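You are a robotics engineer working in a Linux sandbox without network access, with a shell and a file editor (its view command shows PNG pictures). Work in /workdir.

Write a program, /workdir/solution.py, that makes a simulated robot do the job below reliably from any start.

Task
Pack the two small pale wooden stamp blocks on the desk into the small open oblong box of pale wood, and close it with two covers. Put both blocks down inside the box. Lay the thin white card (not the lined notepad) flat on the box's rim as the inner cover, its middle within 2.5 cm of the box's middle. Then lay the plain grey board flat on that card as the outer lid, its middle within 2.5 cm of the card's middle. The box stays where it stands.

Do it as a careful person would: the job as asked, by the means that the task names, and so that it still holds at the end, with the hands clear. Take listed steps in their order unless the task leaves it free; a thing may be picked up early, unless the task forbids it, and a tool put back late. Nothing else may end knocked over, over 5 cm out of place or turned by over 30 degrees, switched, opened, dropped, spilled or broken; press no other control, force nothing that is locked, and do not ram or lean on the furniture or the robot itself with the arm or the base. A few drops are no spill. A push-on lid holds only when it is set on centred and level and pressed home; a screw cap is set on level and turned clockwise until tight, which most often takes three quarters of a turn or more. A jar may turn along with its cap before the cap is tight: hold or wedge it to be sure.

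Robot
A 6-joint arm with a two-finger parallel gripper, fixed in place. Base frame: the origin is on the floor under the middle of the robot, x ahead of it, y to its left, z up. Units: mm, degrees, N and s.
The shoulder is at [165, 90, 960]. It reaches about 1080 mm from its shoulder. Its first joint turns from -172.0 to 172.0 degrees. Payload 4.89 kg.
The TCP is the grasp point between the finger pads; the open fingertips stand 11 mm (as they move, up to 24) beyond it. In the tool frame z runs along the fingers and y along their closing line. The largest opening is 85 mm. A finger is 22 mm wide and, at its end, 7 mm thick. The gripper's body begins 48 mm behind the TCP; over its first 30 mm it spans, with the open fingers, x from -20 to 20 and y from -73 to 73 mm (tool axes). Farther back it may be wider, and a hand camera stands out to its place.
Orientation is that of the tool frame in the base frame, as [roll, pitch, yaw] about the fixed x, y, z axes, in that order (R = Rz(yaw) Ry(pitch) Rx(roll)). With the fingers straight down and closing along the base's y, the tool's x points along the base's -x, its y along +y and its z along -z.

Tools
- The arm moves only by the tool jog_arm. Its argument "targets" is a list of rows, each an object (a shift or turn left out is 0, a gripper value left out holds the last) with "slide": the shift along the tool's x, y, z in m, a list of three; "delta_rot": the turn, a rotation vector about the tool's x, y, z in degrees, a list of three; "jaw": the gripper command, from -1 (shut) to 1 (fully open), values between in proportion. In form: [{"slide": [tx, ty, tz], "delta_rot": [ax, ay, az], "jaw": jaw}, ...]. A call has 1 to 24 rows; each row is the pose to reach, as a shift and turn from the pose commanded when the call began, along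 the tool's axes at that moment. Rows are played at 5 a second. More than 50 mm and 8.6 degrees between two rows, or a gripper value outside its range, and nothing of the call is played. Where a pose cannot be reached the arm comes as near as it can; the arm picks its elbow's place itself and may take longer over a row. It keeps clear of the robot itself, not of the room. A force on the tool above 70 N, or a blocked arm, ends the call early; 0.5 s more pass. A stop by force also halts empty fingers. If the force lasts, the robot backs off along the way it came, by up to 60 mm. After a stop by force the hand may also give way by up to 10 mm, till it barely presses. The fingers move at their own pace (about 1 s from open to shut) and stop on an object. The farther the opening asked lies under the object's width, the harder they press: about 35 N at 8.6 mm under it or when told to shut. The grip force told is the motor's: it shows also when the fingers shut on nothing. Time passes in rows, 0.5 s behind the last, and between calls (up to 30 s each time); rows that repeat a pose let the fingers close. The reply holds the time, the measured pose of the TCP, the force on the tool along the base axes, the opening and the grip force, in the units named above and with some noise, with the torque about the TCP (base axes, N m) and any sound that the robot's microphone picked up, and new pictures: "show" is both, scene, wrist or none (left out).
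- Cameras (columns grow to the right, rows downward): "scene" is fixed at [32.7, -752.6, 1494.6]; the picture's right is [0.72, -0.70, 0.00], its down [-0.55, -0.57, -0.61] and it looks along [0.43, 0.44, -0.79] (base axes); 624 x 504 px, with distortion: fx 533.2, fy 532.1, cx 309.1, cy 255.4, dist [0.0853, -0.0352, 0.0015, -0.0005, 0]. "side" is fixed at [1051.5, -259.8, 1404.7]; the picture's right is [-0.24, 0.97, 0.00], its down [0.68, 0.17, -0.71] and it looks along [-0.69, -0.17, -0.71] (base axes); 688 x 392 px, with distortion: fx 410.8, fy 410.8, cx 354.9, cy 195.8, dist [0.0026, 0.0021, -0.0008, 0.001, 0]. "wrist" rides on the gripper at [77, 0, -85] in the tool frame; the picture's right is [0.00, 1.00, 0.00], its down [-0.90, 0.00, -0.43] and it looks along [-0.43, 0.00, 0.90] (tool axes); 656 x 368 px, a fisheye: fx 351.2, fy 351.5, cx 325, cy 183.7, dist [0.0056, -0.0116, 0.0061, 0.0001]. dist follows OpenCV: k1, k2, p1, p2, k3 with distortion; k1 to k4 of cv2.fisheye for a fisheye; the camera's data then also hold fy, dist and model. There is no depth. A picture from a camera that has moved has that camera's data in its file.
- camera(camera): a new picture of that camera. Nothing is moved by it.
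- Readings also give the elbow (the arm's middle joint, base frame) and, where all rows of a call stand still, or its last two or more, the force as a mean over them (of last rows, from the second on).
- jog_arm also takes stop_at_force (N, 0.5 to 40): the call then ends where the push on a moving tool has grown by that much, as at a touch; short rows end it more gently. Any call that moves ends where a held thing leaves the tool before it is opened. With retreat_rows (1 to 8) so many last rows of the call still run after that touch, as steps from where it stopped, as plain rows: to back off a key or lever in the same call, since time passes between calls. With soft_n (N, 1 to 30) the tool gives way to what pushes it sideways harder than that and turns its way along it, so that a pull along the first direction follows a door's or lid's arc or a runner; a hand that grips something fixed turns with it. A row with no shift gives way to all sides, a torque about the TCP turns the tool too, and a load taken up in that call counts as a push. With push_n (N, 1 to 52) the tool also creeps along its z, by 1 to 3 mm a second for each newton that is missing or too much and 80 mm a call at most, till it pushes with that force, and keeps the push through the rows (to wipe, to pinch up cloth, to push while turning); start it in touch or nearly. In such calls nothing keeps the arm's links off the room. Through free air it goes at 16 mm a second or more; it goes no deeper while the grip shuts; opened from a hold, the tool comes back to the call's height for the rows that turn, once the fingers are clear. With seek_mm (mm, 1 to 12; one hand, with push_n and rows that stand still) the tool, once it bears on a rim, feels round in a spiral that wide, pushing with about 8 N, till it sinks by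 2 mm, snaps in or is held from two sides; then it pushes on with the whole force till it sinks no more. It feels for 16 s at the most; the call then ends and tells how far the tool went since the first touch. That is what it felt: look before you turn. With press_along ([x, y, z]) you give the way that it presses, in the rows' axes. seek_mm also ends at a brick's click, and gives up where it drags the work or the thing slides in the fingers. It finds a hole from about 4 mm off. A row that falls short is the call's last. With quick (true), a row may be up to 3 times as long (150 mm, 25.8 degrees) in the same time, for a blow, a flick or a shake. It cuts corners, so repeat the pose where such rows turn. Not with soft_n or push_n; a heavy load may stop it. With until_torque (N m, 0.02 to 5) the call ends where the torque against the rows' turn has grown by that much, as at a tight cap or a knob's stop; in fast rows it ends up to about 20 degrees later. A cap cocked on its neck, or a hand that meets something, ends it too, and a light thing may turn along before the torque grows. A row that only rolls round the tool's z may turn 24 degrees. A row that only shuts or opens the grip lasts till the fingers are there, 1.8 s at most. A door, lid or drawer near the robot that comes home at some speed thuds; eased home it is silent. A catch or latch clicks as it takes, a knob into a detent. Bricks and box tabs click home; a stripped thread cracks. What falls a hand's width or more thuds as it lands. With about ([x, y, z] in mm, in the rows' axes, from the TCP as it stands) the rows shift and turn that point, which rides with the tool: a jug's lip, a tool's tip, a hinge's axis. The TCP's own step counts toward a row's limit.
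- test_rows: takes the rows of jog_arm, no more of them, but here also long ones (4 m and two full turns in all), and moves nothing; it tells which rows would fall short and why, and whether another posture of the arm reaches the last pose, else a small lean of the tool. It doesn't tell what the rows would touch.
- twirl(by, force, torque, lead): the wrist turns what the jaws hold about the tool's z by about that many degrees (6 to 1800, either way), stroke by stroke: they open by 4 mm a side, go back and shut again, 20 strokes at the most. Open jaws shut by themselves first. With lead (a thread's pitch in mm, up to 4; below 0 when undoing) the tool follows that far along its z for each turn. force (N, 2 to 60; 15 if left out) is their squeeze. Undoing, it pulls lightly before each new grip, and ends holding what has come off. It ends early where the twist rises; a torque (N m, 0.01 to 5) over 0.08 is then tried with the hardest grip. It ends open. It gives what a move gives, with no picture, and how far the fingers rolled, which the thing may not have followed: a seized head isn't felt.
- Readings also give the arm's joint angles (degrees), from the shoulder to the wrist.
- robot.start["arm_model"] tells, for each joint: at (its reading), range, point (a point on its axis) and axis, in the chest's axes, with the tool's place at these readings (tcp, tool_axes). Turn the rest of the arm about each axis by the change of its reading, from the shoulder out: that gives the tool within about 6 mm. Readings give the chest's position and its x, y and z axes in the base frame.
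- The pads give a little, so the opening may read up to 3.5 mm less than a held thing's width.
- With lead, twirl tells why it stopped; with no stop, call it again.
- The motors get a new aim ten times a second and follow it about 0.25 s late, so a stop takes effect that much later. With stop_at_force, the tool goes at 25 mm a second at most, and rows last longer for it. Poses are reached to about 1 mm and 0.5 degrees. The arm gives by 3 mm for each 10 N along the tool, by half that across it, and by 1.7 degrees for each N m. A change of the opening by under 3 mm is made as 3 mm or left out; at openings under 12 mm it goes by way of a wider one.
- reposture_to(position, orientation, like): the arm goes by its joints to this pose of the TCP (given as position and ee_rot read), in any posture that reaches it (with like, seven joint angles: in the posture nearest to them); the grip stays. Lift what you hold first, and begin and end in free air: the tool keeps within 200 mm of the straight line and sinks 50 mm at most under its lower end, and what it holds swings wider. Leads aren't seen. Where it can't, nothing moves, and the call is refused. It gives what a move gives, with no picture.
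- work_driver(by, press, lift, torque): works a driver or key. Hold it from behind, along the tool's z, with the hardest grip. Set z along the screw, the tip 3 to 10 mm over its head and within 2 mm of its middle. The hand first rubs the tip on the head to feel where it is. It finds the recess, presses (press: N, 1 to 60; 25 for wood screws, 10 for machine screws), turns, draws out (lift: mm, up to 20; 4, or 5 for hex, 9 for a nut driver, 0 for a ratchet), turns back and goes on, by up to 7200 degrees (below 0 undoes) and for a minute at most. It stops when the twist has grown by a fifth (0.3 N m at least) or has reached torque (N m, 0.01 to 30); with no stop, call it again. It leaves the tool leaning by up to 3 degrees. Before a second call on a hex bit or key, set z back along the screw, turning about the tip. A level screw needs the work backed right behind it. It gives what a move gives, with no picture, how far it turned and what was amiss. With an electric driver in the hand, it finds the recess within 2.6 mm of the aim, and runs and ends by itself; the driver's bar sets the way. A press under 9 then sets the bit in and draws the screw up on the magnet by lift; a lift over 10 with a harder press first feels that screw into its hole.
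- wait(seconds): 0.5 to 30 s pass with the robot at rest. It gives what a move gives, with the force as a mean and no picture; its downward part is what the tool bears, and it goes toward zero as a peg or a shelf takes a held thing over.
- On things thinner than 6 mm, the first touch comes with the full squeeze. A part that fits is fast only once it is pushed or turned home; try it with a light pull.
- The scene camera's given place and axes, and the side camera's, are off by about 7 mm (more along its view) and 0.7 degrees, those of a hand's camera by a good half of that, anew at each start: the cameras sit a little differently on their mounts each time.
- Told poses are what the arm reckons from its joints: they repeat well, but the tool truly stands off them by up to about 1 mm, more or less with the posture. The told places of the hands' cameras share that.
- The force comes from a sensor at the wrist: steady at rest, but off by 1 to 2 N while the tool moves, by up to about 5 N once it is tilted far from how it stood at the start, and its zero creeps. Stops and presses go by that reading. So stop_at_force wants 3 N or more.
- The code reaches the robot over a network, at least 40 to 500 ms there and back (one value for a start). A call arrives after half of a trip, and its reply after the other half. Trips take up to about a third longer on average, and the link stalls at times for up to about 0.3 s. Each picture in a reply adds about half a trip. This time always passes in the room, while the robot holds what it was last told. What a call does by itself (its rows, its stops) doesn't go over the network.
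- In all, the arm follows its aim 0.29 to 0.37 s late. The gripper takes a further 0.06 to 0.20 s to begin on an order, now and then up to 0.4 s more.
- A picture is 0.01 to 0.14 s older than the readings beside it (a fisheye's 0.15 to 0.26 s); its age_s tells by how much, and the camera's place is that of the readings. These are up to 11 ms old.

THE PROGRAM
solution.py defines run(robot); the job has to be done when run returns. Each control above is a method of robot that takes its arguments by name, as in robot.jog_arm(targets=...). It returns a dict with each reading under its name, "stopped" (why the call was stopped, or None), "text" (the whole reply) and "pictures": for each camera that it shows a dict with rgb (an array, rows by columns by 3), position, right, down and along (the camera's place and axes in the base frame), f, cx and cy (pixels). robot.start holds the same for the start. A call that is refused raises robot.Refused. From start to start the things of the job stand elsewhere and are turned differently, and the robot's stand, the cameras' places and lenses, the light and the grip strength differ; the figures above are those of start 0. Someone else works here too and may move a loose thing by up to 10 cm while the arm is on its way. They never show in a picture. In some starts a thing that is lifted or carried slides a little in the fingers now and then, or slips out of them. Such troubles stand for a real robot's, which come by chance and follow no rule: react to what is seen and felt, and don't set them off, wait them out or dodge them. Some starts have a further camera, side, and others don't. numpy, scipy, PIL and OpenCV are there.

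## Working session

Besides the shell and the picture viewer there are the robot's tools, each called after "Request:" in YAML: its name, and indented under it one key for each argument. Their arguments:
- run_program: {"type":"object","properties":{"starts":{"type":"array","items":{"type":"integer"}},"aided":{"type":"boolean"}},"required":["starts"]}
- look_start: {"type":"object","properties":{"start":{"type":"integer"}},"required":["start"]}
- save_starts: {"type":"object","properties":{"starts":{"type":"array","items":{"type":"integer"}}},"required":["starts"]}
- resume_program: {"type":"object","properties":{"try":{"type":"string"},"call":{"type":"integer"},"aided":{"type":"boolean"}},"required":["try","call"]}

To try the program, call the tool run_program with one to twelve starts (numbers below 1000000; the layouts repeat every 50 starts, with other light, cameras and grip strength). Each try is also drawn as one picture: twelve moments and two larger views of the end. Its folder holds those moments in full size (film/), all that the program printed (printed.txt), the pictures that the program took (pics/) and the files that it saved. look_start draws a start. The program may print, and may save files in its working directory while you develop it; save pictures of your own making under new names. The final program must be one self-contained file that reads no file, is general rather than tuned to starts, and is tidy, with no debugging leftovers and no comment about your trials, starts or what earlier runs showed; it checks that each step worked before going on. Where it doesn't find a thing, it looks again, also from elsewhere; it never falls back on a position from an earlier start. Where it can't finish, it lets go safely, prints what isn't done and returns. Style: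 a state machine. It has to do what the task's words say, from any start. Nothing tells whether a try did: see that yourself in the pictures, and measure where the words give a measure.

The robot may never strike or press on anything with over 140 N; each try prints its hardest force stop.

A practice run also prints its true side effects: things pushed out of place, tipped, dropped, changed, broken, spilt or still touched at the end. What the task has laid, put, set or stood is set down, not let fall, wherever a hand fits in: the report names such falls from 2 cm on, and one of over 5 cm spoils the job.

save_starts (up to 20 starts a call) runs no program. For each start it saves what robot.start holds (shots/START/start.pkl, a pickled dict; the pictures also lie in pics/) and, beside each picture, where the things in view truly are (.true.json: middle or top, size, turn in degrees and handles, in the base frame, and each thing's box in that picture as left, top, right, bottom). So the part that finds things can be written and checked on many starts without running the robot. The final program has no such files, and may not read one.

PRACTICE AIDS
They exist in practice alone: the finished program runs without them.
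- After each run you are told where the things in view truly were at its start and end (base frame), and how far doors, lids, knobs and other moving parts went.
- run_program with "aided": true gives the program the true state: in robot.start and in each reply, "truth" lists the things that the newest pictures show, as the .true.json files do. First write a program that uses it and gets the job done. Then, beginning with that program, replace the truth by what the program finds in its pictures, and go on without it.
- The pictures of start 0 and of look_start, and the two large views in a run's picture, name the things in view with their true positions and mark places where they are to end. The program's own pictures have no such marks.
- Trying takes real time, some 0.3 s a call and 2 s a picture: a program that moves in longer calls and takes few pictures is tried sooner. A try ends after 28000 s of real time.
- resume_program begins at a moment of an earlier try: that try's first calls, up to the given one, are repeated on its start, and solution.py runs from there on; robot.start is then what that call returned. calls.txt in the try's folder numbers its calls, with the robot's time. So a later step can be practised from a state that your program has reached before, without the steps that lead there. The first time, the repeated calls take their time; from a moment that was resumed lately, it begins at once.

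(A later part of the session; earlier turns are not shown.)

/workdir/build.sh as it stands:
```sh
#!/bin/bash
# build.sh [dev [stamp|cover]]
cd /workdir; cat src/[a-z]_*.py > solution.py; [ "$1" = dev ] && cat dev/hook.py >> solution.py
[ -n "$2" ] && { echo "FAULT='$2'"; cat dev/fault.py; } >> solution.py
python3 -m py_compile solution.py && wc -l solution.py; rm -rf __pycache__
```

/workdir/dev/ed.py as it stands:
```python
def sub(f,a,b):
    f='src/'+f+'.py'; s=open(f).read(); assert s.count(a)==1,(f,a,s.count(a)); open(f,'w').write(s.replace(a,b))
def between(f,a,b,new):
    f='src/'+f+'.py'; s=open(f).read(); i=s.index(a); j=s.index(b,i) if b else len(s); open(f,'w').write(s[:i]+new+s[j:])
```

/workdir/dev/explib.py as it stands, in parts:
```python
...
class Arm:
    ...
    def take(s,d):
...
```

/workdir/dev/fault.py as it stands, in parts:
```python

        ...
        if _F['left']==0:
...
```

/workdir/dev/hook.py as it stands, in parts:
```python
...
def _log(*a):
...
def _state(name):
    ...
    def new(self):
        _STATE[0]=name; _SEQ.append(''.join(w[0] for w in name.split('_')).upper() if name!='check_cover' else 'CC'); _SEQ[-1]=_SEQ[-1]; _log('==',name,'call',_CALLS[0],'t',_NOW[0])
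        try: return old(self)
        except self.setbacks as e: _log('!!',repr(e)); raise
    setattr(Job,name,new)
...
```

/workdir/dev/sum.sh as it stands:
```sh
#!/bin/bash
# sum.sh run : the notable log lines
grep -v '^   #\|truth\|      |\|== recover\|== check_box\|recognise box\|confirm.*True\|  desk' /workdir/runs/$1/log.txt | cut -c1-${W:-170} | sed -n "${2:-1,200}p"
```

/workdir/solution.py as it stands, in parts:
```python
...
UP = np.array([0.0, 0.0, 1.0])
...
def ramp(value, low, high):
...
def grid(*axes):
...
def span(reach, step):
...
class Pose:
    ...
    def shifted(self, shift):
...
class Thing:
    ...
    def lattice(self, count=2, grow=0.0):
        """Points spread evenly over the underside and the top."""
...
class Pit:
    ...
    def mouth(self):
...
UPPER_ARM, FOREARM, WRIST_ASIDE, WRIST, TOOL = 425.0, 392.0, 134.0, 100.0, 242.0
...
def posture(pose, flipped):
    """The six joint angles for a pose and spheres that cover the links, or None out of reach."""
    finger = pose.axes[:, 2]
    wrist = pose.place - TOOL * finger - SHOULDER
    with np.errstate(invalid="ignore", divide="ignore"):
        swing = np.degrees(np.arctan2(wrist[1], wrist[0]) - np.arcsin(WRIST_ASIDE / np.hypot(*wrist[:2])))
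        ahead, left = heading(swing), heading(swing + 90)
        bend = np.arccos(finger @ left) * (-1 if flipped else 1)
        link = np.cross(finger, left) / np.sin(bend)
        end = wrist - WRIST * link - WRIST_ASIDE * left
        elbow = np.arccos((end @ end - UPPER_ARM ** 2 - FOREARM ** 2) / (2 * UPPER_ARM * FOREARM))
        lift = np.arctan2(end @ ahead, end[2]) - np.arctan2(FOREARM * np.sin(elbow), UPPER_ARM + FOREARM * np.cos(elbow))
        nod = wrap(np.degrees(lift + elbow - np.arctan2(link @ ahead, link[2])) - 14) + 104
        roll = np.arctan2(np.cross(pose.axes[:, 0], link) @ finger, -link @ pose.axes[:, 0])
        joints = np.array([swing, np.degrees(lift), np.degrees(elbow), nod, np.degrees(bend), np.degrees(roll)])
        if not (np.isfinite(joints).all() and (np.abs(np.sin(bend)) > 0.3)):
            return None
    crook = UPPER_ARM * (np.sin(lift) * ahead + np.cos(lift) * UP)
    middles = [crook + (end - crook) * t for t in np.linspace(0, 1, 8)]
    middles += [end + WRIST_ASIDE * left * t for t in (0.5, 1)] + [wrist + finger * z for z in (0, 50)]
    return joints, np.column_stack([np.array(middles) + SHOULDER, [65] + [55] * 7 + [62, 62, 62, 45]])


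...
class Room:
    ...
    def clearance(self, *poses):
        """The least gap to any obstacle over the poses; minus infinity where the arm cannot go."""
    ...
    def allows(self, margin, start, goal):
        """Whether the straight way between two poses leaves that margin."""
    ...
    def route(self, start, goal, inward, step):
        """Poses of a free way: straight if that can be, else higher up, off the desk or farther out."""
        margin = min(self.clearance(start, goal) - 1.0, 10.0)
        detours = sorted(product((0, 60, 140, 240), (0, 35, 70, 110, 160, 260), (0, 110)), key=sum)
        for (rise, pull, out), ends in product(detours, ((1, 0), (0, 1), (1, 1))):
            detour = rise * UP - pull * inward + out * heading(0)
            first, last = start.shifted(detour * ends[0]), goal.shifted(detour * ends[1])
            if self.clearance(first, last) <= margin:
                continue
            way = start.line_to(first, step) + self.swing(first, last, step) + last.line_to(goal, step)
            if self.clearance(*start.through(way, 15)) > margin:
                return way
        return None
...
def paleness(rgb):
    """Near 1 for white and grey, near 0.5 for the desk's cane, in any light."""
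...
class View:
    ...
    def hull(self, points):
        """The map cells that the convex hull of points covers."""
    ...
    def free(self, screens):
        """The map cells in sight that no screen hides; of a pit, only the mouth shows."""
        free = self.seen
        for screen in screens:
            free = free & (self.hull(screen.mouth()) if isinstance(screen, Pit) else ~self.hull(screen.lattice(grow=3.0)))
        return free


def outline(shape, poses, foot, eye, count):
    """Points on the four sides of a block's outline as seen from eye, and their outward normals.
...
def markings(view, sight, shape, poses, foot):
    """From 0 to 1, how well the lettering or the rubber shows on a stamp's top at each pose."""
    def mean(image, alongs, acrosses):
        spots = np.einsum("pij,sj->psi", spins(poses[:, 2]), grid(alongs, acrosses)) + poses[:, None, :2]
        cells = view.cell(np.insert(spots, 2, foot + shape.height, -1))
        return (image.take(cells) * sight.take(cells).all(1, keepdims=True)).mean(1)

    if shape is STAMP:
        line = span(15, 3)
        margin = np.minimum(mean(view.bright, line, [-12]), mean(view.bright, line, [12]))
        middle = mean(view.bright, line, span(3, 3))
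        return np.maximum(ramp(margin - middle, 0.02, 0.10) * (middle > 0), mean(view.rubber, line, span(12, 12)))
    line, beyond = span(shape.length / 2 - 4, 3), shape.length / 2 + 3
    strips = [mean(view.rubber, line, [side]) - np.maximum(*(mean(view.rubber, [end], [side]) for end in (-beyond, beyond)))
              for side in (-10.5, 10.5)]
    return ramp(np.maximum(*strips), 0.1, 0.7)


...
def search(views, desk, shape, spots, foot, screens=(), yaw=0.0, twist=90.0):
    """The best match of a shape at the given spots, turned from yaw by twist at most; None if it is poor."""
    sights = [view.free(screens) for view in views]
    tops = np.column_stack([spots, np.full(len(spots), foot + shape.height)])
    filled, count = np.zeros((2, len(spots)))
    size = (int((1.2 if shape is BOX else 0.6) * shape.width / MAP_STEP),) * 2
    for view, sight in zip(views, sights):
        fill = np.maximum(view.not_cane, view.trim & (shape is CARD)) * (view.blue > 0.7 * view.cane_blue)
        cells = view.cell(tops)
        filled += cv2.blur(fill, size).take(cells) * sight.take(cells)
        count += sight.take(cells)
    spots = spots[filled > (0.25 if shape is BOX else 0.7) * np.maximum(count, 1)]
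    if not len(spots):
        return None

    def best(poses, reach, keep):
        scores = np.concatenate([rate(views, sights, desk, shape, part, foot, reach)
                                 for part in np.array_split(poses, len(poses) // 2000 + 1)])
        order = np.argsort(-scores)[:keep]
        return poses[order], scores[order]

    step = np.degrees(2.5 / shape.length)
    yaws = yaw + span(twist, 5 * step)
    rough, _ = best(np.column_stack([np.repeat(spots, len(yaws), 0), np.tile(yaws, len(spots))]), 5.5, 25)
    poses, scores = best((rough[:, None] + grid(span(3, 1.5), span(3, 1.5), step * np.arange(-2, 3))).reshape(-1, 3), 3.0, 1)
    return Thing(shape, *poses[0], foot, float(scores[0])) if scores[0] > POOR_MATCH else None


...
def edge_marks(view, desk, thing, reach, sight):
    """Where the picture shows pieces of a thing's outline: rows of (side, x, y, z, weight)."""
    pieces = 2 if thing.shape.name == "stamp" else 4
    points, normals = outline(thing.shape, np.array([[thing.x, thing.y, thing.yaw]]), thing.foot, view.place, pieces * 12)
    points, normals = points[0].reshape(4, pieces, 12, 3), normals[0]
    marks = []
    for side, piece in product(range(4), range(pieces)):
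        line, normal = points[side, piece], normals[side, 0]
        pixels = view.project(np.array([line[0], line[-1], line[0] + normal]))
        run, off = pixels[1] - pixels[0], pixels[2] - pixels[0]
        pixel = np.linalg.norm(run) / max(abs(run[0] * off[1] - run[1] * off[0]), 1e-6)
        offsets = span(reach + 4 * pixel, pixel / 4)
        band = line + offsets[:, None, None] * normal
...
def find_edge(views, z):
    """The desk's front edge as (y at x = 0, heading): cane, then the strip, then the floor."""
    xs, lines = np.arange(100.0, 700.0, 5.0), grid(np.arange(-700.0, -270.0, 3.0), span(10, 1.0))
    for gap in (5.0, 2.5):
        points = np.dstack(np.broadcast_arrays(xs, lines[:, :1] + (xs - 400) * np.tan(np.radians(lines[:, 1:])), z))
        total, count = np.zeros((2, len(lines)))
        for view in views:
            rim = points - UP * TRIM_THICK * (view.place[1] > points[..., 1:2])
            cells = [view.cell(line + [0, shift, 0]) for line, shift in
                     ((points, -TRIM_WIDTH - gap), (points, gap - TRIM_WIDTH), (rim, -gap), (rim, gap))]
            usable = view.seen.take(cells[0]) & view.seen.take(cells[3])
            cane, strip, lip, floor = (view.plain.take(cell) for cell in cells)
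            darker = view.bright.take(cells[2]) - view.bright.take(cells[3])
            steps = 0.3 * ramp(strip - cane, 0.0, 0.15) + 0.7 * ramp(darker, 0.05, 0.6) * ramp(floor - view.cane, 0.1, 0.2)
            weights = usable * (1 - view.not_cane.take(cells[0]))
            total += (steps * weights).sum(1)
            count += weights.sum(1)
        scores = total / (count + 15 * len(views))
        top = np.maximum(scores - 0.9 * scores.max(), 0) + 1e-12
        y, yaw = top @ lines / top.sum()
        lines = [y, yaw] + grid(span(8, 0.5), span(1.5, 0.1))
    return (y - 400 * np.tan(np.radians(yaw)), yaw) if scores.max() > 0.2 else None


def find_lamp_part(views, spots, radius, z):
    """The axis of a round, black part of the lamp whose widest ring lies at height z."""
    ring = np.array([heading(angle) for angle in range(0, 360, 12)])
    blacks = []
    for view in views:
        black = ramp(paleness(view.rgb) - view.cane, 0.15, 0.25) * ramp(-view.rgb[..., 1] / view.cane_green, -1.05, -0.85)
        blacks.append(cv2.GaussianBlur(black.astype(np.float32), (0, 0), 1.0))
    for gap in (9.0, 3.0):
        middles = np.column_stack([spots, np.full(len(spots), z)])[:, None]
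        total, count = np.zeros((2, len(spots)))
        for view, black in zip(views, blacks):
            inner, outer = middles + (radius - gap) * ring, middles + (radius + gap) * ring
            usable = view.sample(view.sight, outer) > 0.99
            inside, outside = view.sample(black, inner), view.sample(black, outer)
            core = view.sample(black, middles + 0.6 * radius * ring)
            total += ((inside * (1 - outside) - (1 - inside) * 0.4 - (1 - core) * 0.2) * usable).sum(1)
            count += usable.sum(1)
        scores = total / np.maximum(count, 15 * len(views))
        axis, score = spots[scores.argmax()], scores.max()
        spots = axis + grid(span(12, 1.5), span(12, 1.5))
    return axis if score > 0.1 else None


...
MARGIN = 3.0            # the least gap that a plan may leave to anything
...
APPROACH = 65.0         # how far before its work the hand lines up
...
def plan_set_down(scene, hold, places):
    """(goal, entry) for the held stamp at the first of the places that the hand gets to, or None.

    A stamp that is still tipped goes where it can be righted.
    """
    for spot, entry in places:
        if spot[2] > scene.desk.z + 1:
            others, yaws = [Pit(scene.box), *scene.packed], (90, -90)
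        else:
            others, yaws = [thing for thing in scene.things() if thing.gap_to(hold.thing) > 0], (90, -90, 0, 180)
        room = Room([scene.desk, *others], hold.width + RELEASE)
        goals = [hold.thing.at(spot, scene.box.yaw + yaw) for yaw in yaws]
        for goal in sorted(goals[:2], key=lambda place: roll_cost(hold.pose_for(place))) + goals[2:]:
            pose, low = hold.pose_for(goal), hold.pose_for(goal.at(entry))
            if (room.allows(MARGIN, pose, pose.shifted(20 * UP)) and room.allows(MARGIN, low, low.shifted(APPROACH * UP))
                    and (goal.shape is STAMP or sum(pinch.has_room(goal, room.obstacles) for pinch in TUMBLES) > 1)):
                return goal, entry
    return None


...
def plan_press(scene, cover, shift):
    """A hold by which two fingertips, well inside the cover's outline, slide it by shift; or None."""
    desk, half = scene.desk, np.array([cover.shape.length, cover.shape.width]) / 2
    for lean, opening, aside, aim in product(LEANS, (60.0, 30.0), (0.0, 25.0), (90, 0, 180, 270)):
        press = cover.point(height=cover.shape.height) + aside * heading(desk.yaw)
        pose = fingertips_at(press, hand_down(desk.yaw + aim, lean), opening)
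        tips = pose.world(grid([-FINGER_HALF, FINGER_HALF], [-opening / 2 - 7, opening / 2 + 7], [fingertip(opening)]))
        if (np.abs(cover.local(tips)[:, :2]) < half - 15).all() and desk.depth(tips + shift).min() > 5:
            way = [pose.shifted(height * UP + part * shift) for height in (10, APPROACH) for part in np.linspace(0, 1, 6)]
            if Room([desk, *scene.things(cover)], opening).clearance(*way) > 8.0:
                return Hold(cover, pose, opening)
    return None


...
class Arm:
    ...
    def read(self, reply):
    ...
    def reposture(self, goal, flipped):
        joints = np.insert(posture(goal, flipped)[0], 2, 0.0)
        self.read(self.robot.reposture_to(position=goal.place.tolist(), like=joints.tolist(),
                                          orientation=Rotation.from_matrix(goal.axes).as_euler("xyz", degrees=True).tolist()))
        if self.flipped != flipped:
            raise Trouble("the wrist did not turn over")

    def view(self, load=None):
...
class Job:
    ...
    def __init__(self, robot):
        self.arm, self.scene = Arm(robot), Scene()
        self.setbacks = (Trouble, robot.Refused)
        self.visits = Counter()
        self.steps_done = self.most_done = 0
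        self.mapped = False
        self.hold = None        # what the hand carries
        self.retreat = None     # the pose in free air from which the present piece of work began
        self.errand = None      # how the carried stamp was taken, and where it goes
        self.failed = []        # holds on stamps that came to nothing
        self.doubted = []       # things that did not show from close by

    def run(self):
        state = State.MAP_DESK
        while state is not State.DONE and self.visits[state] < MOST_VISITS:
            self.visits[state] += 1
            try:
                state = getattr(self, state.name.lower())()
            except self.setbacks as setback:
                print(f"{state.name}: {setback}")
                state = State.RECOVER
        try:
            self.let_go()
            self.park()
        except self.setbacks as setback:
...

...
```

```bash
cd /workdir && cat > /tmp/e4.py <<'EOF'
import sys; sys.path.insert(0,'dev')
from ed import *
sub('b_hand','''        margin = min(self.clearance(start, goal) - 1.0, 10.0)
''','''        margin = min(np.nan_to_num(self.clearance(start, goal), neginf=4.0) - 1.0, 10.0)
''')
sub('b_hand','''        lift = np.arctan2(end @ ahead, end[2]) - np.arctan2(FOREARM * np.sin(elbow), UPPER_ARM + FOREARM * np.cos(elbow))
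''','''        rise = np.arctan2(FOREARM * np.sin(elbow), UPPER_ARM + FOREARM * np.cos(elbow))
        lift = np.arctan2(end @ ahead, end[2]) - rise
''')
sub('c_vision','''            free = free & (self.hull(screen.mouth()) if isinstance(screen, Pit) else ~self.hull(screen.lattice(grow=3.0)))
''','''            if isinstance(screen, Pit):
                free = free & self.hull(screen.mouth())
            else:
                free = free & ~self.hull(screen.lattice(grow=3.0))
''')
sub('c_vision','''    line, beyond = span(shape.length / 2 - 4, 3), shape.length / 2 + 3
    strips = [mean(view.rubber, line, [side]) - np.maximum(*(mean(view.rubber, [end], [side]) for end in (-beyond, beyond)))
              for side in (-10.5, 10.5)]
''','''    line, ends = span(shape.length / 2 - 4, 3), (-shape.length / 2 - 3, shape.length / 2 + 3)
    strips = [mean(view.rubber, line, [side]) - np.maximum(*(mean(view.rubber, [end], [side]) for end in ends))
              for side in (-10.5, 10.5)]
''')
sub('c_vision','''    poses, scores = best((rough[:, None] + grid(span(3, 1.5), span(3, 1.5), step * np.arange(-2, 3))).reshape(-1, 3), 3.0, 1)
''','''    nudges = grid(span(3, 1.5), span(3, 1.5), step * np.arange(-2, 3))
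    poses, scores = best((rough[:, None] + nudges).reshape(-1, 3), 3.0, 1)
''')
sub('c_vision','''    points, normals = outline(thing.shape, np.array([[thing.x, thing.y, thing.yaw]]), thing.foot, view.place, pieces * 12)
''','''    poses = np.array([[thing.x, thing.y, thing.yaw]])
    points, normals = outline(thing.shape, poses, thing.foot, view.place, pieces * 12)
''')
sub('c_vision','''            darker = view.bright.take(cells[2]) - view.bright.take(cells[3])
            steps = 0.3 * ramp(strip - cane, 0.0, 0.15) + 0.7 * ramp(darker, 0.05, 0.6) * ramp(floor - view.cane, 0.1, 0.2)
''','''            darker = ramp(view.bright.take(cells[2]) - view.bright.take(cells[3]), 0.05, 0.6)
            steps = 0.3 * ramp(strip - cane, 0.0, 0.15) + 0.7 * darker * ramp(floor - view.cane, 0.1, 0.2)
''')
sub('c_vision','''            cane, strip, lip, floor = (view.plain.take(cell) for cell in cells)
''','''            cane, strip, _, floor = (view.plain.take(cell) for cell in cells)
''')
sub('c_vision','''        black = ramp(paleness(view.rgb) - view.cane, 0.15, 0.25) * ramp(-view.rgb[..., 1] / view.cane_green, -1.05, -0.85)
''','''        dark = 1 - ramp(view.rgb[..., 1] / view.cane_green, 0.85, 1.05)
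        black = dark * ramp(paleness(view.rgb) - view.cane, 0.15, 0.25)
''')
sub('e_plan','''            if (room.allows(MARGIN, pose, pose.shifted(20 * UP)) and room.allows(MARGIN, low, low.shifted(APPROACH * UP))
''','''            if (room.allows(MARGIN, pose, pose.shifted(20 * UP))
                    and room.allows(MARGIN, low, low.shifted(APPROACH * UP))
''')
sub('e_plan','''            way = [pose.shifted(height * UP + part * shift) for height in (10, APPROACH) for part in np.linspace(0, 1, 6)]
''','''            way = [pose.shifted(height * UP + part * shift) for height, part in grid((10, APPROACH), np.arange(6) / 5)]
''')
sub('f_arm','''        self.read(self.robot.reposture_to(position=goal.place.tolist(), like=joints.tolist(),
                                          orientation=Rotation.from_matrix(goal.axes).as_euler("xyz", degrees=True).tolist()))
''','''        orientation = Rotation.from_matrix(goal.axes).as_euler("xyz", degrees=True).tolist()
        self.read(self.robot.reposture_to(position=goal.place.tolist(), orientation=orientation, like=joints.tolist()))
''')
sub('g_job','''        self.setbacks = (Trouble, robot.Refused)
''','')
sub('g_job','''            except self.setbacks as setback:
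                print(f"{state.name}: {setback}")
''','''            except Exception as setback:    # a failed step, a refused call or a picture that makes no sense
                print(f"{state.name}: {setback}")
''')
sub('g_job','''        except self.setbacks as setback:
            print(f"The hand could''','''        except Exception as setback:
            print(f"The hand could''')
s=open('dev/hook.py').read()
s=s.replace("except self.setbacks as e: _log('!!',repr(e)); raise","except Exception as e:\n            _log('!!',repr(e))\n            if not isinstance(e,Trouble): _log(_tb.format_exc()); print('NOT A TROUBLE',repr(e))\n            raise")
open('dev/hook.py','w').write(s)
EOF
python3 /tmp/e4.py && ./build.sh && cat > dev/lint.py <<'EOF'
import ast,re,collections
s=open('solution.py').read(); t=ast.parse(s); words=collections.Counter(re.findall(r'\w+',s))
print('once:',[w for n in ast.walk(t) for w in ([n.name] if isinstance(n,(ast.FunctionDef,ast.ClassDef)) else [n.id] if isinstance(n,ast.Name) and isinstance(n.ctx,ast.Store) else [n.attr] if isinstance(n,ast.Attribute) and isinstance(n.ctx,ast.Store) else [a.name for a in n.names] if isinstance(n,(ast.Import,ast.ImportFrom)) else []) if words[w]==1])
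for f in ast.walk(t):
    if isinstance(f,ast.FunctionDef):
        st={n.id for n in ast.walk(f) if isinstance(n,ast.Name) and isinstance(n.ctx,ast.Store)}|{a.arg for a in f.args.args}
        ld={n.id for n in ast.walk(f) if isinstance(n,ast.Name) and isinstance(n.ctx,ast.Load)}
        if st-ld-{'_','self'}: print('unused',f.name,st-ld-{'_','self'})
L=s.split('\n')
print('long',[i+1 for i,l in enumerate(L) if len(l)>120],'trailing',[i+1 for i,l in enumerate(L) if l!=l.rstrip()])
for i,l in enumerate(L):
    if re.match(r'(def |class |@|# ---)',l) and not L[i-1].startswith('@') and not (L[i-1]==''==L[i-2] and L[i-3]!='') and not L[i-2].startswith('# ---'): print('blank lines before',i+1,l[:40])
print([i+1 for i in range(len(L)-2) if L[i]==L[i+1]==L[i+2]==''])
EOF
python3 dev/lint.py
```

```text
1750 solution.py
once: ['numpy', 'map_desk', 'survey', 'check_box', 'make_room', 'take_stamp', 'put_stamp', 'slide_cover', 'take_cover', 'lay_cover', 'check_cover', 'retake_cover', 'recover']
long [] trailing []
blank lines before 386 # --------------------------------------
blank lines before 839 class Scene:
[835, 836]
```

```bash
cd /workdir && python3 - <<'EOF'
s=open('src/c_vision.py').read(); open('src/c_vision.py','w').write('\n\n'+s.strip('\n')+'\n')
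EOF
./build.sh && python3 dev/lint.py && ./build.sh dev
```

```text
1750 solution.py
once: ['numpy', 'map_desk', 'survey', 'check_box', 'make_room', 'take_stamp', 'put_stamp', 'slide_cover', 'take_cover', 'lay_cover', 'check_cover', 'retake_cover', 'recover']
long [] trailing []
[]
1843 solution.py
```

Request:
run_program:
  starts: [64,66,67,68,69,70,71,73,74,88]
  aided: true

```text
start 64: the program ran to its end; ended at 360 s after 141 calls; force stops 0; side effects: none; picture: runs/020_start64/film.png
truly, at the start (base frame, mm): wooden stamp middle [583.0, -605.0, 746.0], turned -164.0 degrees; wooden box middle [714.0, -450.0, 760.0], turned 5.0 degrees; wooden stamp middle [468.0, -574.0, 746.0], turned 41.0 degrees; insert card middle [523.0, -485.0, 735.0], turned 0.0 degrees; cane desk top top [150.0, -695.0, 735.0], turned 0.0 degrees; cover board middle [199.0, -557.0, 737.0], turned 0.0 degrees; desk lamp shade middle [736.0, -594.0, 923.0], turned to -0.0 degrees (shut 0.0, open 50.0)
truly, at the end (base frame, mm): wooden stamp middle [693.0, -451.0, 751.0], turned 95.0 degrees; wooden box middle [714.0, -450.0, 760.0], turned 5.0 degrees; wooden stamp middle [749.0, -448.0, 751.0], turned 96.0 degrees; insert card middle [712.0, -445.0, 785.0], turned 5.0 degrees; cane desk top top [150.0, -695.0, 735.0], turned 0.0 degrees; cover board middle [713.0, -442.0, 788.0], turned 6.0 degrees; desk lamp shade middle [736.0, -594.0, 923.0], turned to -0.0 degrees (shut 0.0, open 50.0)
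truly, parts that move: desk lamp shade turns from 0 (shut) to 50 (open) degrees: -0 at the start, -0 to -0 on the way, -0 at the end; keyboard delete key slides from 0 (shut) to 2 (open) mm: -0 at the start, -0 to -0 on the way, -0 at the end; keyboard zero key slides from 0 (shut) to 2 (open) mm: -0 at the start, -0 to -0 on the way, -0 at the end; keyboard nine key slides from 0 (shut) to 2 (open) mm: -0 at the start, -0 to -0 on the way, -0 at the end; keyboard dash key slides from 0 (shut) to 2 (open) mm: -0 at the start, -0 to -0 on the way, -0 at the end; keyboard eight key slides from 0 (shut) to 2 (open) mm: -0 at the start, -0 to -0 on the way, -0 at the end; keyboard p key slides from 0 (shut) to 2 (open) mm: -0 at the start, -0 to -0 on the way, -0 at the end; desk lamp button slides from 0 (shut) to 2 (open) mm: -0 at the start, -0 to -0 on the way, -0 at the end
Done.
MD CB TS PS CB MR CB TS PS CB SC SC TC LC CC SC SC SC SC TC LC CC | t 360 calls 141 pics 31 real 490

start 66: the program ran to its end; ended at 406 s after 155 calls; force stops 0; side effects: none; picture: runs/020_start66/film.png
truly, at the start (base frame, mm): wooden stamp middle [449.0, -633.0, 746.0], turned 176.0 degrees; wooden box middle [619.0, -562.0, 760.0], turned 5.0 degrees; wooden stamp middle [205.0, -676.0, 746.0], turned 174.0 degrees; insert card middle [368.0, -544.0, 735.0], turned 0.0 degrees; cane desk top top [50.0, -795.0, 735.0], turned 0.0 degrees; cover board middle [179.0, -533.0, 737.0], turned 0.0 degrees; desk lamp shade middle [636.0, -694.0, 923.0], turned to -0.0 degrees (shut 0.0, open 50.0)
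truly, at the end (base frame, mm): wooden stamp middle [599.0, -564.0, 751.0], turned 95.0 degrees; wooden box middle [619.0, -562.0, 760.0], turned 5.0 degrees; wooden stamp middle [658.0, -559.0, 751.0], turned -84.0 degrees; insert card middle [618.0, -558.0, 785.0], turned 5.0 degrees; cane desk top top [50.0, -795.0, 735.0], turned 0.0 degrees; cover board middle [618.0, -553.0, 788.0], turned 5.0 degrees; desk lamp shade middle [636.0, -694.0, 923.0], turned to -0.0 degrees (shut 0.0, open 50.0)
truly, parts that move: desk lamp shade turns from 0 (shut) to 50 (open) degrees: -0 at the start, -0 to -0 on the way, -0 at the end; desk lamp button slides from 0 (shut) to 2 (open) mm: -0 at the start, -0 to -0 on the way, -0 at the end; keyboard delete key slides from 0 (shut) to 2 (open) mm: -0 at the start, -0 to -0 on the way, -0 at the end; keyboard dash key slides from 0 (shut) to 2 (open) mm: -0 at the start, -0 to -0 on the way, -0 at the end; keyboard zero key slides from 0 (shut) to 2 (open) mm: -0 at the start, -0 to -0 on the way, -0 at the end; keyboard enter key slides from 0 (shut) to 2 (open) mm: -0 at the start, -0 to -0 on the way, -0 at the end; keyboard p key slides from 0 (shut) to 2 (open) mm: -0 at the start, -0 to -0 on the way, -0 at the end; keyboard nine key slides from 0 (shut) to 2 (open) mm: -0 at the start, -0 to -0 on the way, -0 at the end
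TAKE_STAMP: the fingers did not close on the stamp
Done.
MD CB TS R S CB TS PS CB MR CB TS PS CB SC SC TC LC CC SC SC SC TC LC CC | t 406 calls 155 pics 37 real 530

start 67: the program ran to its end; ended at 332 s after 134 calls; force stops 0; side effects: none; picture: runs/020_start67/film.png
truly, at the start (base frame, mm): wooden stamp middle [310.0, -659.0, 746.0], turned 99.0 degrees; wooden box middle [622.0, -517.0, 760.0], turned 5.0 degrees; wooden stamp middle [294.0, -568.0, 746.0], turned -93.0 degrees; insert card middle [452.0, -538.0, 735.0], turned 0.0 degrees; cane desk top top [50.0, -745.0, 735.0], turned 0.0 degrees; cover board middle [114.0, -536.0, 737.0], turned 0.0 degrees
truly, at the end (base frame, mm): wooden stamp middle [602.0, -519.0, 751.0], turned 95.0 degrees; wooden box middle [622.0, -517.0, 760.0], turned 5.0 degrees; wooden stamp middle [659.0, -514.0, 751.0], turned -84.0 degrees; insert card middle [621.0, -511.0, 785.0], turned 5.0 degrees; cane desk top top [50.0, -745.0, 735.0], turned 0.0 degrees; cover board middle [620.0, -507.0, 788.0], turned 5.0 degrees; desk lamp shade middle [636.0, -644.0, 923.0], turned to -0.0 degrees (shut 0.0, open 50.0)
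truly, parts that move: desk lamp shade turns from 0 (shut) to 50 (open) degrees: -0 at the start, -0 to -0 on the way, -0 at the end; desk lamp button slides from 0 (shut) to 2 (open) mm: -0 at the start, -0 to -0 on the way, -0 at the end; keyboard delete key slides from 0 (shut) to 2 (open) mm: -0 at the start, -0 to -0 on the way, -0 at the end; keyboard zero key slides from 0 (shut) to 2 (open) mm: -0 at the start, -0 to -0 on the way, -0 at the end; keyboard dash key slides from 0 (shut) to 2 (open) mm: -0 at the start, -0 to -0 on the way, -0 at the end; keyboard nine key slides from 0 (shut) to 2 (open) mm: -0 at the start, -0 to -0 on the way, -0 at the end; keyboard p key slides from 0 (shut) to 2 (open) mm: -0 at the start, -0 to -0 on the way, -0 at the end; keyboard enter key slides from 0 (shut) to 2 (open) mm: -0 at the start, -0 to -0 on the way, -0 at the end
Done.
MD CB TS PS CB MR CB TS PS CB SC SC TC LC CC SC SC SC TC LC CC | t 332 calls 134 pics 29 real 451

start 68: the program ran to its end; ended at 336 s after 124 calls; force stops 0; side effects: none; picture: runs/020_start68/film.png
truly, at the start (base frame, mm): wooden stamp middle [558.0, -846.0, 746.0], turned 90.0 degrees; wooden box middle [610.0, -527.0, 760.0], turned 5.0 degrees; wooden stamp middle [357.0, -656.0, 746.0], turned -130.0 degrees; insert card middle [414.0, -469.0, 735.0], turned 0.0 degrees; cane desk top top [100.0, -745.0, 735.0], turned 0.0 degrees; cover board middle [274.0, -533.0, 737.0], turned 0.0 degrees; desk lamp shade middle [686.0, -644.0, 923.0], turned to -0.0 degrees (shut 0.0, open 50.0)
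truly, at the end (base frame, mm): wooden stamp middle [590.0, -530.0, 751.0], turned 96.0 degrees; wooden box middle [610.0, -527.0, 760.0], turned 5.0 degrees; wooden stamp middle [648.0, -524.0, 751.0], turned -84.0 degrees; insert card middle [609.0, -522.0, 785.0], turned 5.0 degrees; cane desk top top [100.0, -745.0, 735.0], turned 0.0 degrees; cover board middle [608.0, -517.0, 788.0], turned 5.0 degrees; desk lamp shade middle [686.0, -644.0, 923.0], turned to -0.0 degrees (shut 0.0, open 50.0)
truly, parts that move: desk lamp shade turns from 0 (shut) to 50 (open) degrees: -0 at the start, -0 to -0 on the way, -0 at the end; desk lamp button slides from 0 (shut) to 2 (open) mm: -0 at the start, -0 to -0 on the way, -0 at the end; keyboard delete key slides from 0 (shut) to 2 (open) mm: -0 at the start, -0 to -0 on the way, -0 at the end; keyboard dash key slides from 0 (shut) to 2 (open) mm: -0 at the start, -0 to -0 on the way, -0 at the end; keyboard zero key slides from 0 (shut) to 2 (open) mm: -0 at the start, -0 to -0 on the way, -0 at the end; keyboard enter key slides from 0 (shut) to 2 (open) mm: -0 at the start, -0 to -0 on the way, -0 at the end; keyboard p key slides from 0 (shut) to 2 (open) mm: -0 at the start, -0 to -0 on the way, -0 at the end; keyboard nine key slides from 0 (shut) to 2 (open) mm: -0 at the start, -0 to -0 on the way, -0 at the end
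Done.
MD CB TS PS CB MR CB TS PS CB SC SC TC LC CC SC SC TC LC CC | t 336 calls 124 pics 27 real 460

start 69: the program ran to its end; ended at 343 s after 126 calls; force stops 0; side effects: none; picture: runs/020_start69/film.png
truly, at the start (base frame, mm): wooden stamp middle [597.0, -481.0, 746.0], turned 89.0 degrees; wooden box middle [751.0, -466.0, 760.0], turned 5.0 degrees; wooden stamp middle [270.0, -606.0, 746.0], turned 98.0 degrees; insert card middle [463.0, -445.0, 735.0], turned 0.0 degrees; cane desk top top [100.0, -695.0, 735.0], turned 0.0 degrees; cover board middle [251.0, -443.0, 737.0], turned 0.0 degrees; desk lamp shade middle [686.0, -594.0, 923.0], turned to -0.0 degrees (shut 0.0, open 50.0)
truly, at the end (base frame, mm): wooden stamp middle [774.0, -463.0, 751.0], turned 95.0 degrees; wooden box middle [751.0, -466.0, 760.0], turned 5.0 degrees; wooden stamp middle [717.0, -469.0, 751.0], turned 94.0 degrees; insert card middle [751.0, -460.0, 785.0], turned 5.0 degrees; cane desk top top [100.0, -695.0, 735.0], turned 0.0 degrees; cover board middle [751.0, -456.0, 788.0], turned 9.0 degrees; desk lamp shade middle [686.0, -594.0, 923.0], turned to -0.0 degrees (shut 0.0, open 50.0)
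truly, parts that move: desk lamp shade turns from 0 (shut) to 50 (open) degrees: -0 at the start, -0 to -0 on the way, -0 at the end; desk lamp button slides from 0 (shut) to 2 (open) mm: -0 at the start, -0 to -0 on the way, -0 at the end; keyboard delete key slides from 0 (shut) to 2 (open) mm: -0 at the start, -0 to -0 on the way, -0 at the end; keyboard dash key slides from 0 (shut) to 2 (open) mm: -0 at the start, -0 to -0 on the way, -0 at the end; keyboard zero key slides from 0 (shut) to 2 (open) mm: -0 at the start, -0 to -0 on the way, -0 at the end; keyboard enter key slides from 0 (shut) to 2 (open) mm: -0 at the start, -0 to -0 on the way, -0 at the end; keyboard p key slides from 0 (shut) to 2 (open) mm: -0 at the start, -0 to -0 on the way, -0 at the end; keyboard nine key slides from 0 (shut) to 2 (open) mm: -0 at the start, -0 to -0 on the way, -0 at the end
Done.
MD CB TS PS CB MR CB TS PS CB SC SC TC LC CC SC SC TC LC CC | t 343 calls 126 pics 27 real 471

start 70: the program ran to its end; ended at 359 s after 141 calls; force stops 0; side effects: none; picture: runs/020_start70/film.png
truly, at the start (base frame, mm): wooden stamp middle [526.0, -685.0, 746.0], turned 158.0 degrees; wooden box middle [610.0, -563.0, 760.0], turned 5.0 degrees; wooden stamp middle [224.0, -652.0, 746.0], turned 154.0 degrees; insert card middle [422.0, -515.0, 735.0], turned 0.0 degrees; cane desk top top [50.0, -795.0, 735.0], turned 0.0 degrees; cover board middle [69.0, -617.0, 737.0], turned 0.0 degrees; file folder middle [-82.0, -644.0, 987.0], turned -3.0 degrees; file folder middle [-98.0, -649.0, 984.0], turned -3.0 degrees; spiral notebook middle [-114.0, -653.0, 977.0], turned -3.0 degrees; journal middle [-146.0, -659.0, 962.0], turned -3.0 degrees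; planner middle [-172.0, -657.0, 959.0], turned -3.0 degrees; book middle [-220.0, -670.0, 944.0], turned -3.0 degrees; file folder middle [-245.0, -638.0, 987.0], turned -3.0 degrees; acrylic file sorter middle [-215.0, -635.0, 862.0], turned -3.0 degrees; padded envelope middle [-260.0, -638.0, 984.0], turned -3.0 degrees; pen box middle [-138.0, -828.0, 835.0], turned -52.0 degrees
truly, at the end (base frame, mm): wooden stamp middle [590.0, -565.0, 751.0], turned 95.0 degrees; wooden box middle [610.0, -563.0, 760.0], turned 5.0 degrees; wooden stamp middle [648.0, -559.0, 751.0], turned 96.0 degrees; insert card middle [608.0, -557.0, 785.0], turned 5.0 degrees; cane desk top top [50.0, -795.0, 735.0], turned 0.0 degrees; cover board middle [606.0, -554.0, 788.0], turned 4.0 degrees; desk lamp shade middle [636.0, -694.0, 923.0], turned to -0.0 degrees (shut 0.0, open 50.0)
truly, parts that move: desk lamp shade turns from 0 (shut) to 50 (open) degrees: -0 at the start, -0 to -0 on the way, -0 at the end; desk lamp button slides from 0 (shut) to 2 (open) mm: -0 at the start, -0 to -0 on the way, -0 at the end; keyboard delete key slides from 0 (shut) to 2 (open) mm: -0 at the start, -0 to -0 on the way, -0 at the end; keyboard dash key slides from 0 (shut) to 2 (open) mm: -0 at the start, -0 to -0 on the way, -0 at the end; keyboard zero key slides from 0 (shut) to 2 (open) mm: -0 at the start, -0 to -0 on the way, -0 at the end; keyboard enter key slides from 0 (shut) to 2 (open) mm: -0 at the start, -0 to -0 on the way, -0 at the end; keyboard p key slides from 0 (shut) to 2 (open) mm: -0 at the start, -0 to -0 on the way, -0 at the end; keyboard nine key slides from 0 (shut) to 2 (open) mm: -0 at the start, -0 to -0 on the way, -0 at the end
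Done.
MD CB TS PS CB MR CB TS PS CB SC SC TC LC CC SC SC SC SC TC LC CC | t 359 calls 141 pics 31 real 465

start 71: the program ran to its end; ended at 416 s after 154 calls; force stops 0; side effects: none; picture: runs/020_start71/film.png
truly, at the start (base frame, mm): wooden stamp middle [298.0, -707.0, 746.0], turned -54.0 degrees; wooden box middle [521.0, -643.0, 760.0], turned 5.0 degrees; wooden stamp middle [336.0, -645.0, 746.0], turned -8.0 degrees; insert card middle [457.0, -520.0, 735.0], turned 0.0 degrees; cane desk top top [50.0, -795.0, 735.0], turned 0.0 degrees; cover board middle [52.0, -568.0, 737.0], turned 0.0 degrees; file folder middle [-82.0, -644.0, 987.0], turned -3.0 degrees; file folder middle [-98.0, -649.0, 984.0], turned -3.0 degrees; spiral notebook middle [-114.0, -653.0, 977.0], turned -3.0 degrees; sketchbook middle [-130.0, -659.0, 962.0], turned -3.0 degrees; journal middle [-146.0, -659.0, 962.0], turned -3.0 degrees; planner middle [-172.0, -657.0, 959.0], turned -3.0 degrees; book middle [-196.0, -671.0, 942.0], turned -3.0 degrees; file folder middle [-245.0, -638.0, 987.0], turned -3.0 degrees; book middle [-220.0, -670.0, 944.0], turned -3.0 degrees; padded envelope middle [-260.0, -638.0, 984.0], turned -3.0 degrees
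truly, at the end (base frame, mm): wooden stamp middle [561.0, -639.0, 751.0], turned -84.0 degrees; wooden box middle [521.0, -643.0, 760.0], turned 5.0 degrees; wooden stamp middle [503.0, -647.0, 751.0], turned 95.0 degrees; insert card middle [522.0, -638.0, 785.0], turned 5.0 degrees; cover board middle [523.0, -634.0, 788.0], turned 5.0 degrees; desk lamp shade middle [636.0, -694.0, 923.0], turned to -0.0 degrees (shut 0.0, open 50.0)
truly, parts that move: desk lamp shade turns from 0 (shut) to 50 (open) degrees: -0 at the start, -0 to -0 on the way, -0 at the end; desk lamp button slides from 0 (shut) to 2 (open) mm: -0 at the start, -0 to -0 on the way, -0 at the end; keyboard delete key slides from 0 (shut) to 2 (open) mm: -0 at the start, -0 to -0 on the way, -0 at the end; keyboard zero key slides from 0 (shut) to 2 (open) mm: -0 at the start, -0 to -0 on the way, -0 at the end; keyboard dash key slides from 0 (shut) to 2 (open) mm: -0 at the start, -0 to -0 on the way, -0 at the end; keyboard enter key slides from 0 (shut) to 2 (open) mm: -0 at the start, -0 to -0 on the way, -0 at the end; keyboard p key slides from 0 (shut) to 2 (open) mm: -0 at the start, -0 to -0 on the way, -0 at the end; keyboard nine key slides from 0 (shut) to 2 (open) mm: -0 at the start, -0 to -0 on the way, -0 at the end
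Done.
MD CB TS PS CB MR CB TS PS CB SC SC TC LC CC SC SC SC SC SC TC LC CC | t 416 calls 154 pics 33 real 533

start 73: the program ran to its end; ended at 416 s after 155 calls; force stops 0; side effects: none; picture: runs/020_start73/film.png
truly, at the start (base frame, mm): wooden stamp middle [326.0, -639.0, 746.0], turned 148.0 degrees; wooden box middle [728.0, -569.0, 760.0], turned 5.0 degrees; wooden stamp middle [598.0, -605.0, 746.0], turned 97.0 degrees; insert card middle [432.0, -645.0, 735.0], turned 0.0 degrees; cane desk top top [100.0, -795.0, 735.0], turned 0.0 degrees; cover board middle [247.0, -519.0, 737.0], turned 0.0 degrees; file folder middle [-32.0, -644.0, 987.0], turned -3.0 degrees; file folder middle [-48.0, -649.0, 984.0], turned -3.0 degrees; spiral notebook middle [-64.0, -653.0, 977.0], turned -3.0 degrees; sketchbook middle [-80.0, -659.0, 962.0], turned -3.0 degrees; journal middle [-96.0, -659.0, 962.0], turned -3.0 degrees; planner middle [-122.0, -657.0, 959.0], turned -3.0 degrees; file folder middle [-195.0, -638.0, 987.0], turned -3.0 degrees; book middle [-170.0, -670.0, 944.0], turned -3.0 degrees; acrylic file sorter middle [-165.0, -635.0, 862.0], turned -3.0 degrees; padded envelope middle [-210.0, -638.0, 984.0], turned -3.0 degrees
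truly, at the end (base frame, mm): wooden stamp middle [691.0, -570.0, 751.0], turned 94.0 degrees; wooden box middle [728.0, -569.0, 760.0], turned 5.0 degrees; wooden stamp middle [751.0, -566.0, 751.0], turned 95.0 degrees; insert card middle [728.0, -563.0, 785.0], turned 6.0 degrees; cane desk top top [100.0, -795.0, 735.0], turned 0.0 degrees; cover board middle [728.0, -558.0, 788.0], turned 6.0 degrees; desk lamp shade middle [686.0, -694.0, 923.0], turned to -0.0 degrees (shut 0.0, open 50.0)
truly, parts that move: desk lamp shade turns from 0 (shut) to 50 (open) degrees: -0 at the start, -0 to -0 on the way, -0 at the end; desk lamp button slides from 0 (shut) to 2 (open) mm: -0 at the start, -0 to -0 on the way, -0 at the end; keyboard delete key slides from 0 (shut) to 2 (open) mm: -0 at the start, -0 to -0 on the way, -0 at the end; keyboard zero key slides from 0 (shut) to 2 (open) mm: -0 at the start, -0 to -0 on the way, -0 at the end; keyboard dash key slides from 0 (shut) to 2 (open) mm: -0 at the start, -0 to -0 on the way, -0 at the end; keyboard nine key slides from 0 (shut) to 2 (open) mm: -0 at the start, -0 to -0 on the way, -0 at the end; keyboard p key slides from 0 (shut) to 2 (open) mm: -0 at the start, -0 to -0 on the way, -0 at the end; keyboard enter key slides from 0 (shut) to 2 (open) mm: -0 at the start, -0 to -0 on the way, -0 at the end
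TAKE_STAMP: the fingers did not close on the stamp
Done.
MD CB TS PS CB MR CB TS R S CB TS PS CB SC SC SC TC LC CC SC SC TC LC CC | t 416 calls 155 pics 37 real 553

start 74: the program ran to its end; ended at 369 s after 148 calls; force stops 0; side effects: none; picture: runs/020_start74/film.png
truly, at the start (base frame, mm): wooden stamp middle [377.0, -485.0, 746.0], turned -81.0 degrees; wooden box middle [712.0, -462.0, 760.0], turned 5.0 degrees; wooden stamp middle [405.0, -568.0, 746.0], turned 165.0 degrees; insert card middle [522.0, -423.0, 735.0], turned 0.0 degrees; cane desk top top [100.0, -695.0, 735.0], turned 0.0 degrees; cover board middle [241.0, -478.0, 737.0], turned 0.0 degrees
truly, at the end (base frame, mm): wooden stamp middle [674.0, -465.0, 751.0], turned -86.0 degrees; wooden box middle [712.0, -462.0, 760.0], turned 5.0 degrees; wooden stamp middle [734.0, -461.0, 751.0], turned 95.0 degrees; insert card middle [710.0, -455.0, 785.0], turned 5.0 degrees; cane desk top top [100.0, -695.0, 735.0], turned 0.0 degrees; cover board middle [710.0, -449.0, 788.0], turned 9.0 degrees; desk lamp shade middle [686.0, -594.0, 923.0], turned to -0.0 degrees (shut 0.0, open 50.0)
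truly, parts that move: desk lamp shade turns from 0 (shut) to 50 (open) degrees: -0 at the start, -0 to -0 on the way, -0 at the end; desk lamp button slides from 0 (shut) to 2 (open) mm: -0 at the start, -0 to -0 on the way, -0 at the end; keyboard delete key slides from 0 (shut) to 2 (open) mm: -0 at the start, -0 to -0 on the way, -0 at the end; keyboard dash key slides from 0 (shut) to 2 (open) mm: -0 at the start, -0 to -0 on the way, -0 at the end; keyboard zero key slides from 0 (shut) to 2 (open) mm: -0 at the start, -0 to -0 on the way, -0 at the end; keyboard enter key slides from 0 (shut) to 2 (open) mm: -0 at the start, -0 to -0 on the way, -0 at the end; keyboard p key slides from 0 (shut) to 2 (open) mm: -0 at the start, -0 to -0 on the way, -0 at the end; keyboard nine key slides from 0 (shut) to 2 (open) mm: -0 at the start, -0 to -0 on the way, -0 at the end
PUT_STAMP: the arm was stopped: stopped in row 7: the held thing left the tool; the commanded pose is now the measured one
Done.
MD CB TS PS CB MR CB TS PS R S CB TS PS CB SC SC TC LC CC SC SC TC LC CC | t 369 calls 148 pics 35 real 491

start 88: the program ran to its end; ended at 408 s after 168 calls; force stops 0; side effects: none; picture: runs/020_start88/film.png
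truly, at the start (base frame, mm): wooden stamp middle [475.0, -549.0, 746.0], turned -29.0 degrees; wooden box middle [627.0, -453.0, 760.0], turned 5.0 degrees; wooden stamp middle [554.0, -578.0, 746.0], turned 91.0 degrees; insert card middle [442.0, -469.0, 735.0], turned 0.0 degrees; cover board middle [240.0, -518.0, 737.0], turned 0.0 degrees; desk lamp shade middle [636.0, -594.0, 923.0], turned to -0.0 degrees (shut 0.0, open 50.0); desk lamp button middle [686.0, -611.0, 767.0], slid to -0.0 (shut 0.0, open 2.0)
truly, at the end (base frame, mm): wooden stamp middle [588.0, -457.0, 751.0], turned -86.0 degrees; wooden box middle [627.0, -453.0, 760.0], turned 5.0 degrees; wooden stamp middle [646.0, -451.0, 751.0], turned 95.0 degrees; insert card middle [626.0, -449.0, 785.0], turned 5.0 degrees; cover board middle [626.0, -446.0, 788.0], turned 5.0 degrees; desk lamp shade middle [636.0, -594.0, 923.0], turned to -0.0 degrees (shut 0.0, open 50.0)
truly, parts that move: desk lamp shade turns from 0 (shut) to 50 (open) degrees: -0 at the start, -0 to -0 on the way, -0 at the end; desk lamp button slides from 0 (shut) to 2 (open) mm: -0 at the start, -0 to -0 on the way, -0 at the end; keyboard delete key slides from 0 (shut) to 2 (open) mm: -0 at the start, -0 to -0 on the way, -0 at the end; keyboard dash key slides from 0 (shut) to 2 (open) mm: -0 at the start, -0 to -0 on the way, -0 at the end; keyboard zero key slides from 0 (shut) to 2 (open) mm: -0 at the start, -0 to -0 on the way, -0 at the end; keyboard enter key slides from 0 (shut) to 2 (open) mm: -0 at the start, -0 to -0 on the way, -0 at the end; keyboard p key slides from 0 (shut) to 2 (open) mm: -0 at the start, -0 to -0 on the way, -0 at the end; keyboard dot key slides from 0 (shut) to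 2 (open) mm: -0 at the start, -0 to -0 on the way, -0 at the end
TAKE_STAMP: the fingers did not close on the stamp
Done.
MD CB TS R S CB TS PS CB MR CB TS PS TS PS CB SC SC TC LC CC SC SC SC TC LC CC | t 408 calls 168 pics 39 real 540
```

```bash
cd /workdir && ls -d runs/020* | wc -l && wc -l solution.py; grep 'MOVED\|SLID wooden' runs/020*/log.txt | sed 's/runs.//; s/.log.txt:\*\*//; s/\.0//g; s/wooden //' | cut -c1-130; grep -c 'confirm.*False' runs/020*/log.txt | grep -v ':0'; grep -h 'recognise' runs/0{18,19,20}*/log.txt | grep -v None | awk '{n=$2; for(i=1;i<=NF;i++) if($i ~ /^s[01]\./){v=substr($i,2)+0; if(!(n in m)||v<m[n]) m[n]=v; c[n]++}} END {for(k in m) print k, "min score", m[k], "n", c[k]}'; grep -c 'recognise.*None' runs/0{18,19,20}*/log.txt | grep -v ':0'
```

```text
10
1843 solution.py
020_start64 SLID stamp put_stamp # 33 [0.1 0.4 3.6] ([721, -450, 813], 95, 0)
020_start66 MOVED stamp ([148, -686, 746], 172, 0) from ([205, -676, 746], 174, 0) take_stamp # 30
020_start73 MOVED stamp ([573, -553, 746], 99, 0) from ([598, -605, 746], 97, 0) take_stamp # 54
020_start73 MOVED stamp ([567, -538, 746], 99, 0) from ([573, -553, 746], 99, 0) take_stamp # 55
020_start74 SLID stamp put_stamp # 58 [ 48.  -40.6  62.3] ([443, -505, 746], 154, 0)
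020_start88 MOVED stamp ([424, -584, 747], -32, 0) from ([475, -549, 746], -29, 0) take_stamp # 29
020_start88 MOVED stamp ([416, -590, 746], -31, 0) from ([424, -584, 747], -32, 0) take_stamp # 30
020_start88 SLID stamp put_stamp # 56 [ 0.7 -0.4  4.1] ([620, -455, 813], -85, 1)
020_start88 SLID stamp take_stamp # 80 [ 3.4  0.3 10.2] ([518, -578, 790], 92, 1)
runs/020_start71/log.txt:1
board min score 0.78 n 142
box min score 0.9 n 138
card min score 0.79 n 124
stamp min score 0.9 n 85
```

```bash
cd /workdir && for f in runs/0{18,19,20}*/log.txt; do awk -v f=${f:5:11} '/^==/{st=$2} /^   #/{c=$1} /recognise (card|board)/{for(i=1;i<=NF;i++) if($i ~ /^s0\./ && substr($i,2)+0<0.84) print f,st,c,$3,$4,$5,$6,$7}' $f; done | head -24; echo; grep -h 'recognise' runs/0{18,19,20}*/log.txt | grep -v None | sed 's/e(/ /; s/)$//' | awk '{e=sqrt($5*$5+$6*$6); if(e>m[$2]) m[$2]=e} END {for(k in m) print k,"max error",m[k]}'; W=150 dev/sum.sh 020_start71 '1,200' | grep -A3 -B4 'confirm.*False'
```

```text
018_start51 take_cover #99 card@(403,-393,734,y-0) s0.79 e(-0.3 -0.2 -0.0)
018_start51 slide_cover #113 board@(218,-432,734,y-90) s0.78 e(-0.0 0.3 -0.1)
018_start51 check_cover #140 board@(745,-433,785,y-76) s0.83 e(0.1 0.3 -0.1)
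018_start56 check_cover #154 board@(840,-516,785,y95) s0.82 e(1.0 -0.1 0.2)
018_start65 check_cover #170 board@(698,-514,786,y95) s0.81 e(-0.2 0.0 0.1)
019_start63 check_cover #139 board@(775,-539,786,y94) s0.83 e(0.6 1.5 0.4)
019_start87 check_cover #146 board@(780,-570,786,y96) s0.82 e(-1.5 0.1 -0.1)
020_start69 check_cover #124 board@(752,-455,786,y-81) s0.83 e(0.6 0.7 -0.0)
020_start73 check_cover #153 board@(728,-556,787,y-84) s0.82 e(0.5 1.7 -0.2)

board max error 3.82099
box max error 2.82312
card max error 3.62353
stamp max error 4.27551
   plan_slide (array([ 153., -552.,  758.]), array([104.,  18.,   0.]), 60.0, array([ 0.,  0., -1.]), 90)
== slide_cover call 115 t 313.2
  recognise board board@(251,-536,734,y-92) s0.90 e(1.8 -0.9 0.2)
   plan_slide (array([ 251., -536.,  758.]), array([94., 20.,  0.]), 60.0, array([ 0.,  0., -1.]), 90)
  confirm board False
== slide_cover call 123 t 330.1
  recognise board board@(295,-615,734,y-92) s0.99 e(2.1 -1.4 0.0)
   plan_slide (array([ 295., -615.,  758.]), array([50., 99.,  0.]), 60.0, array([ 0.,  0., -1.]), 90)
```

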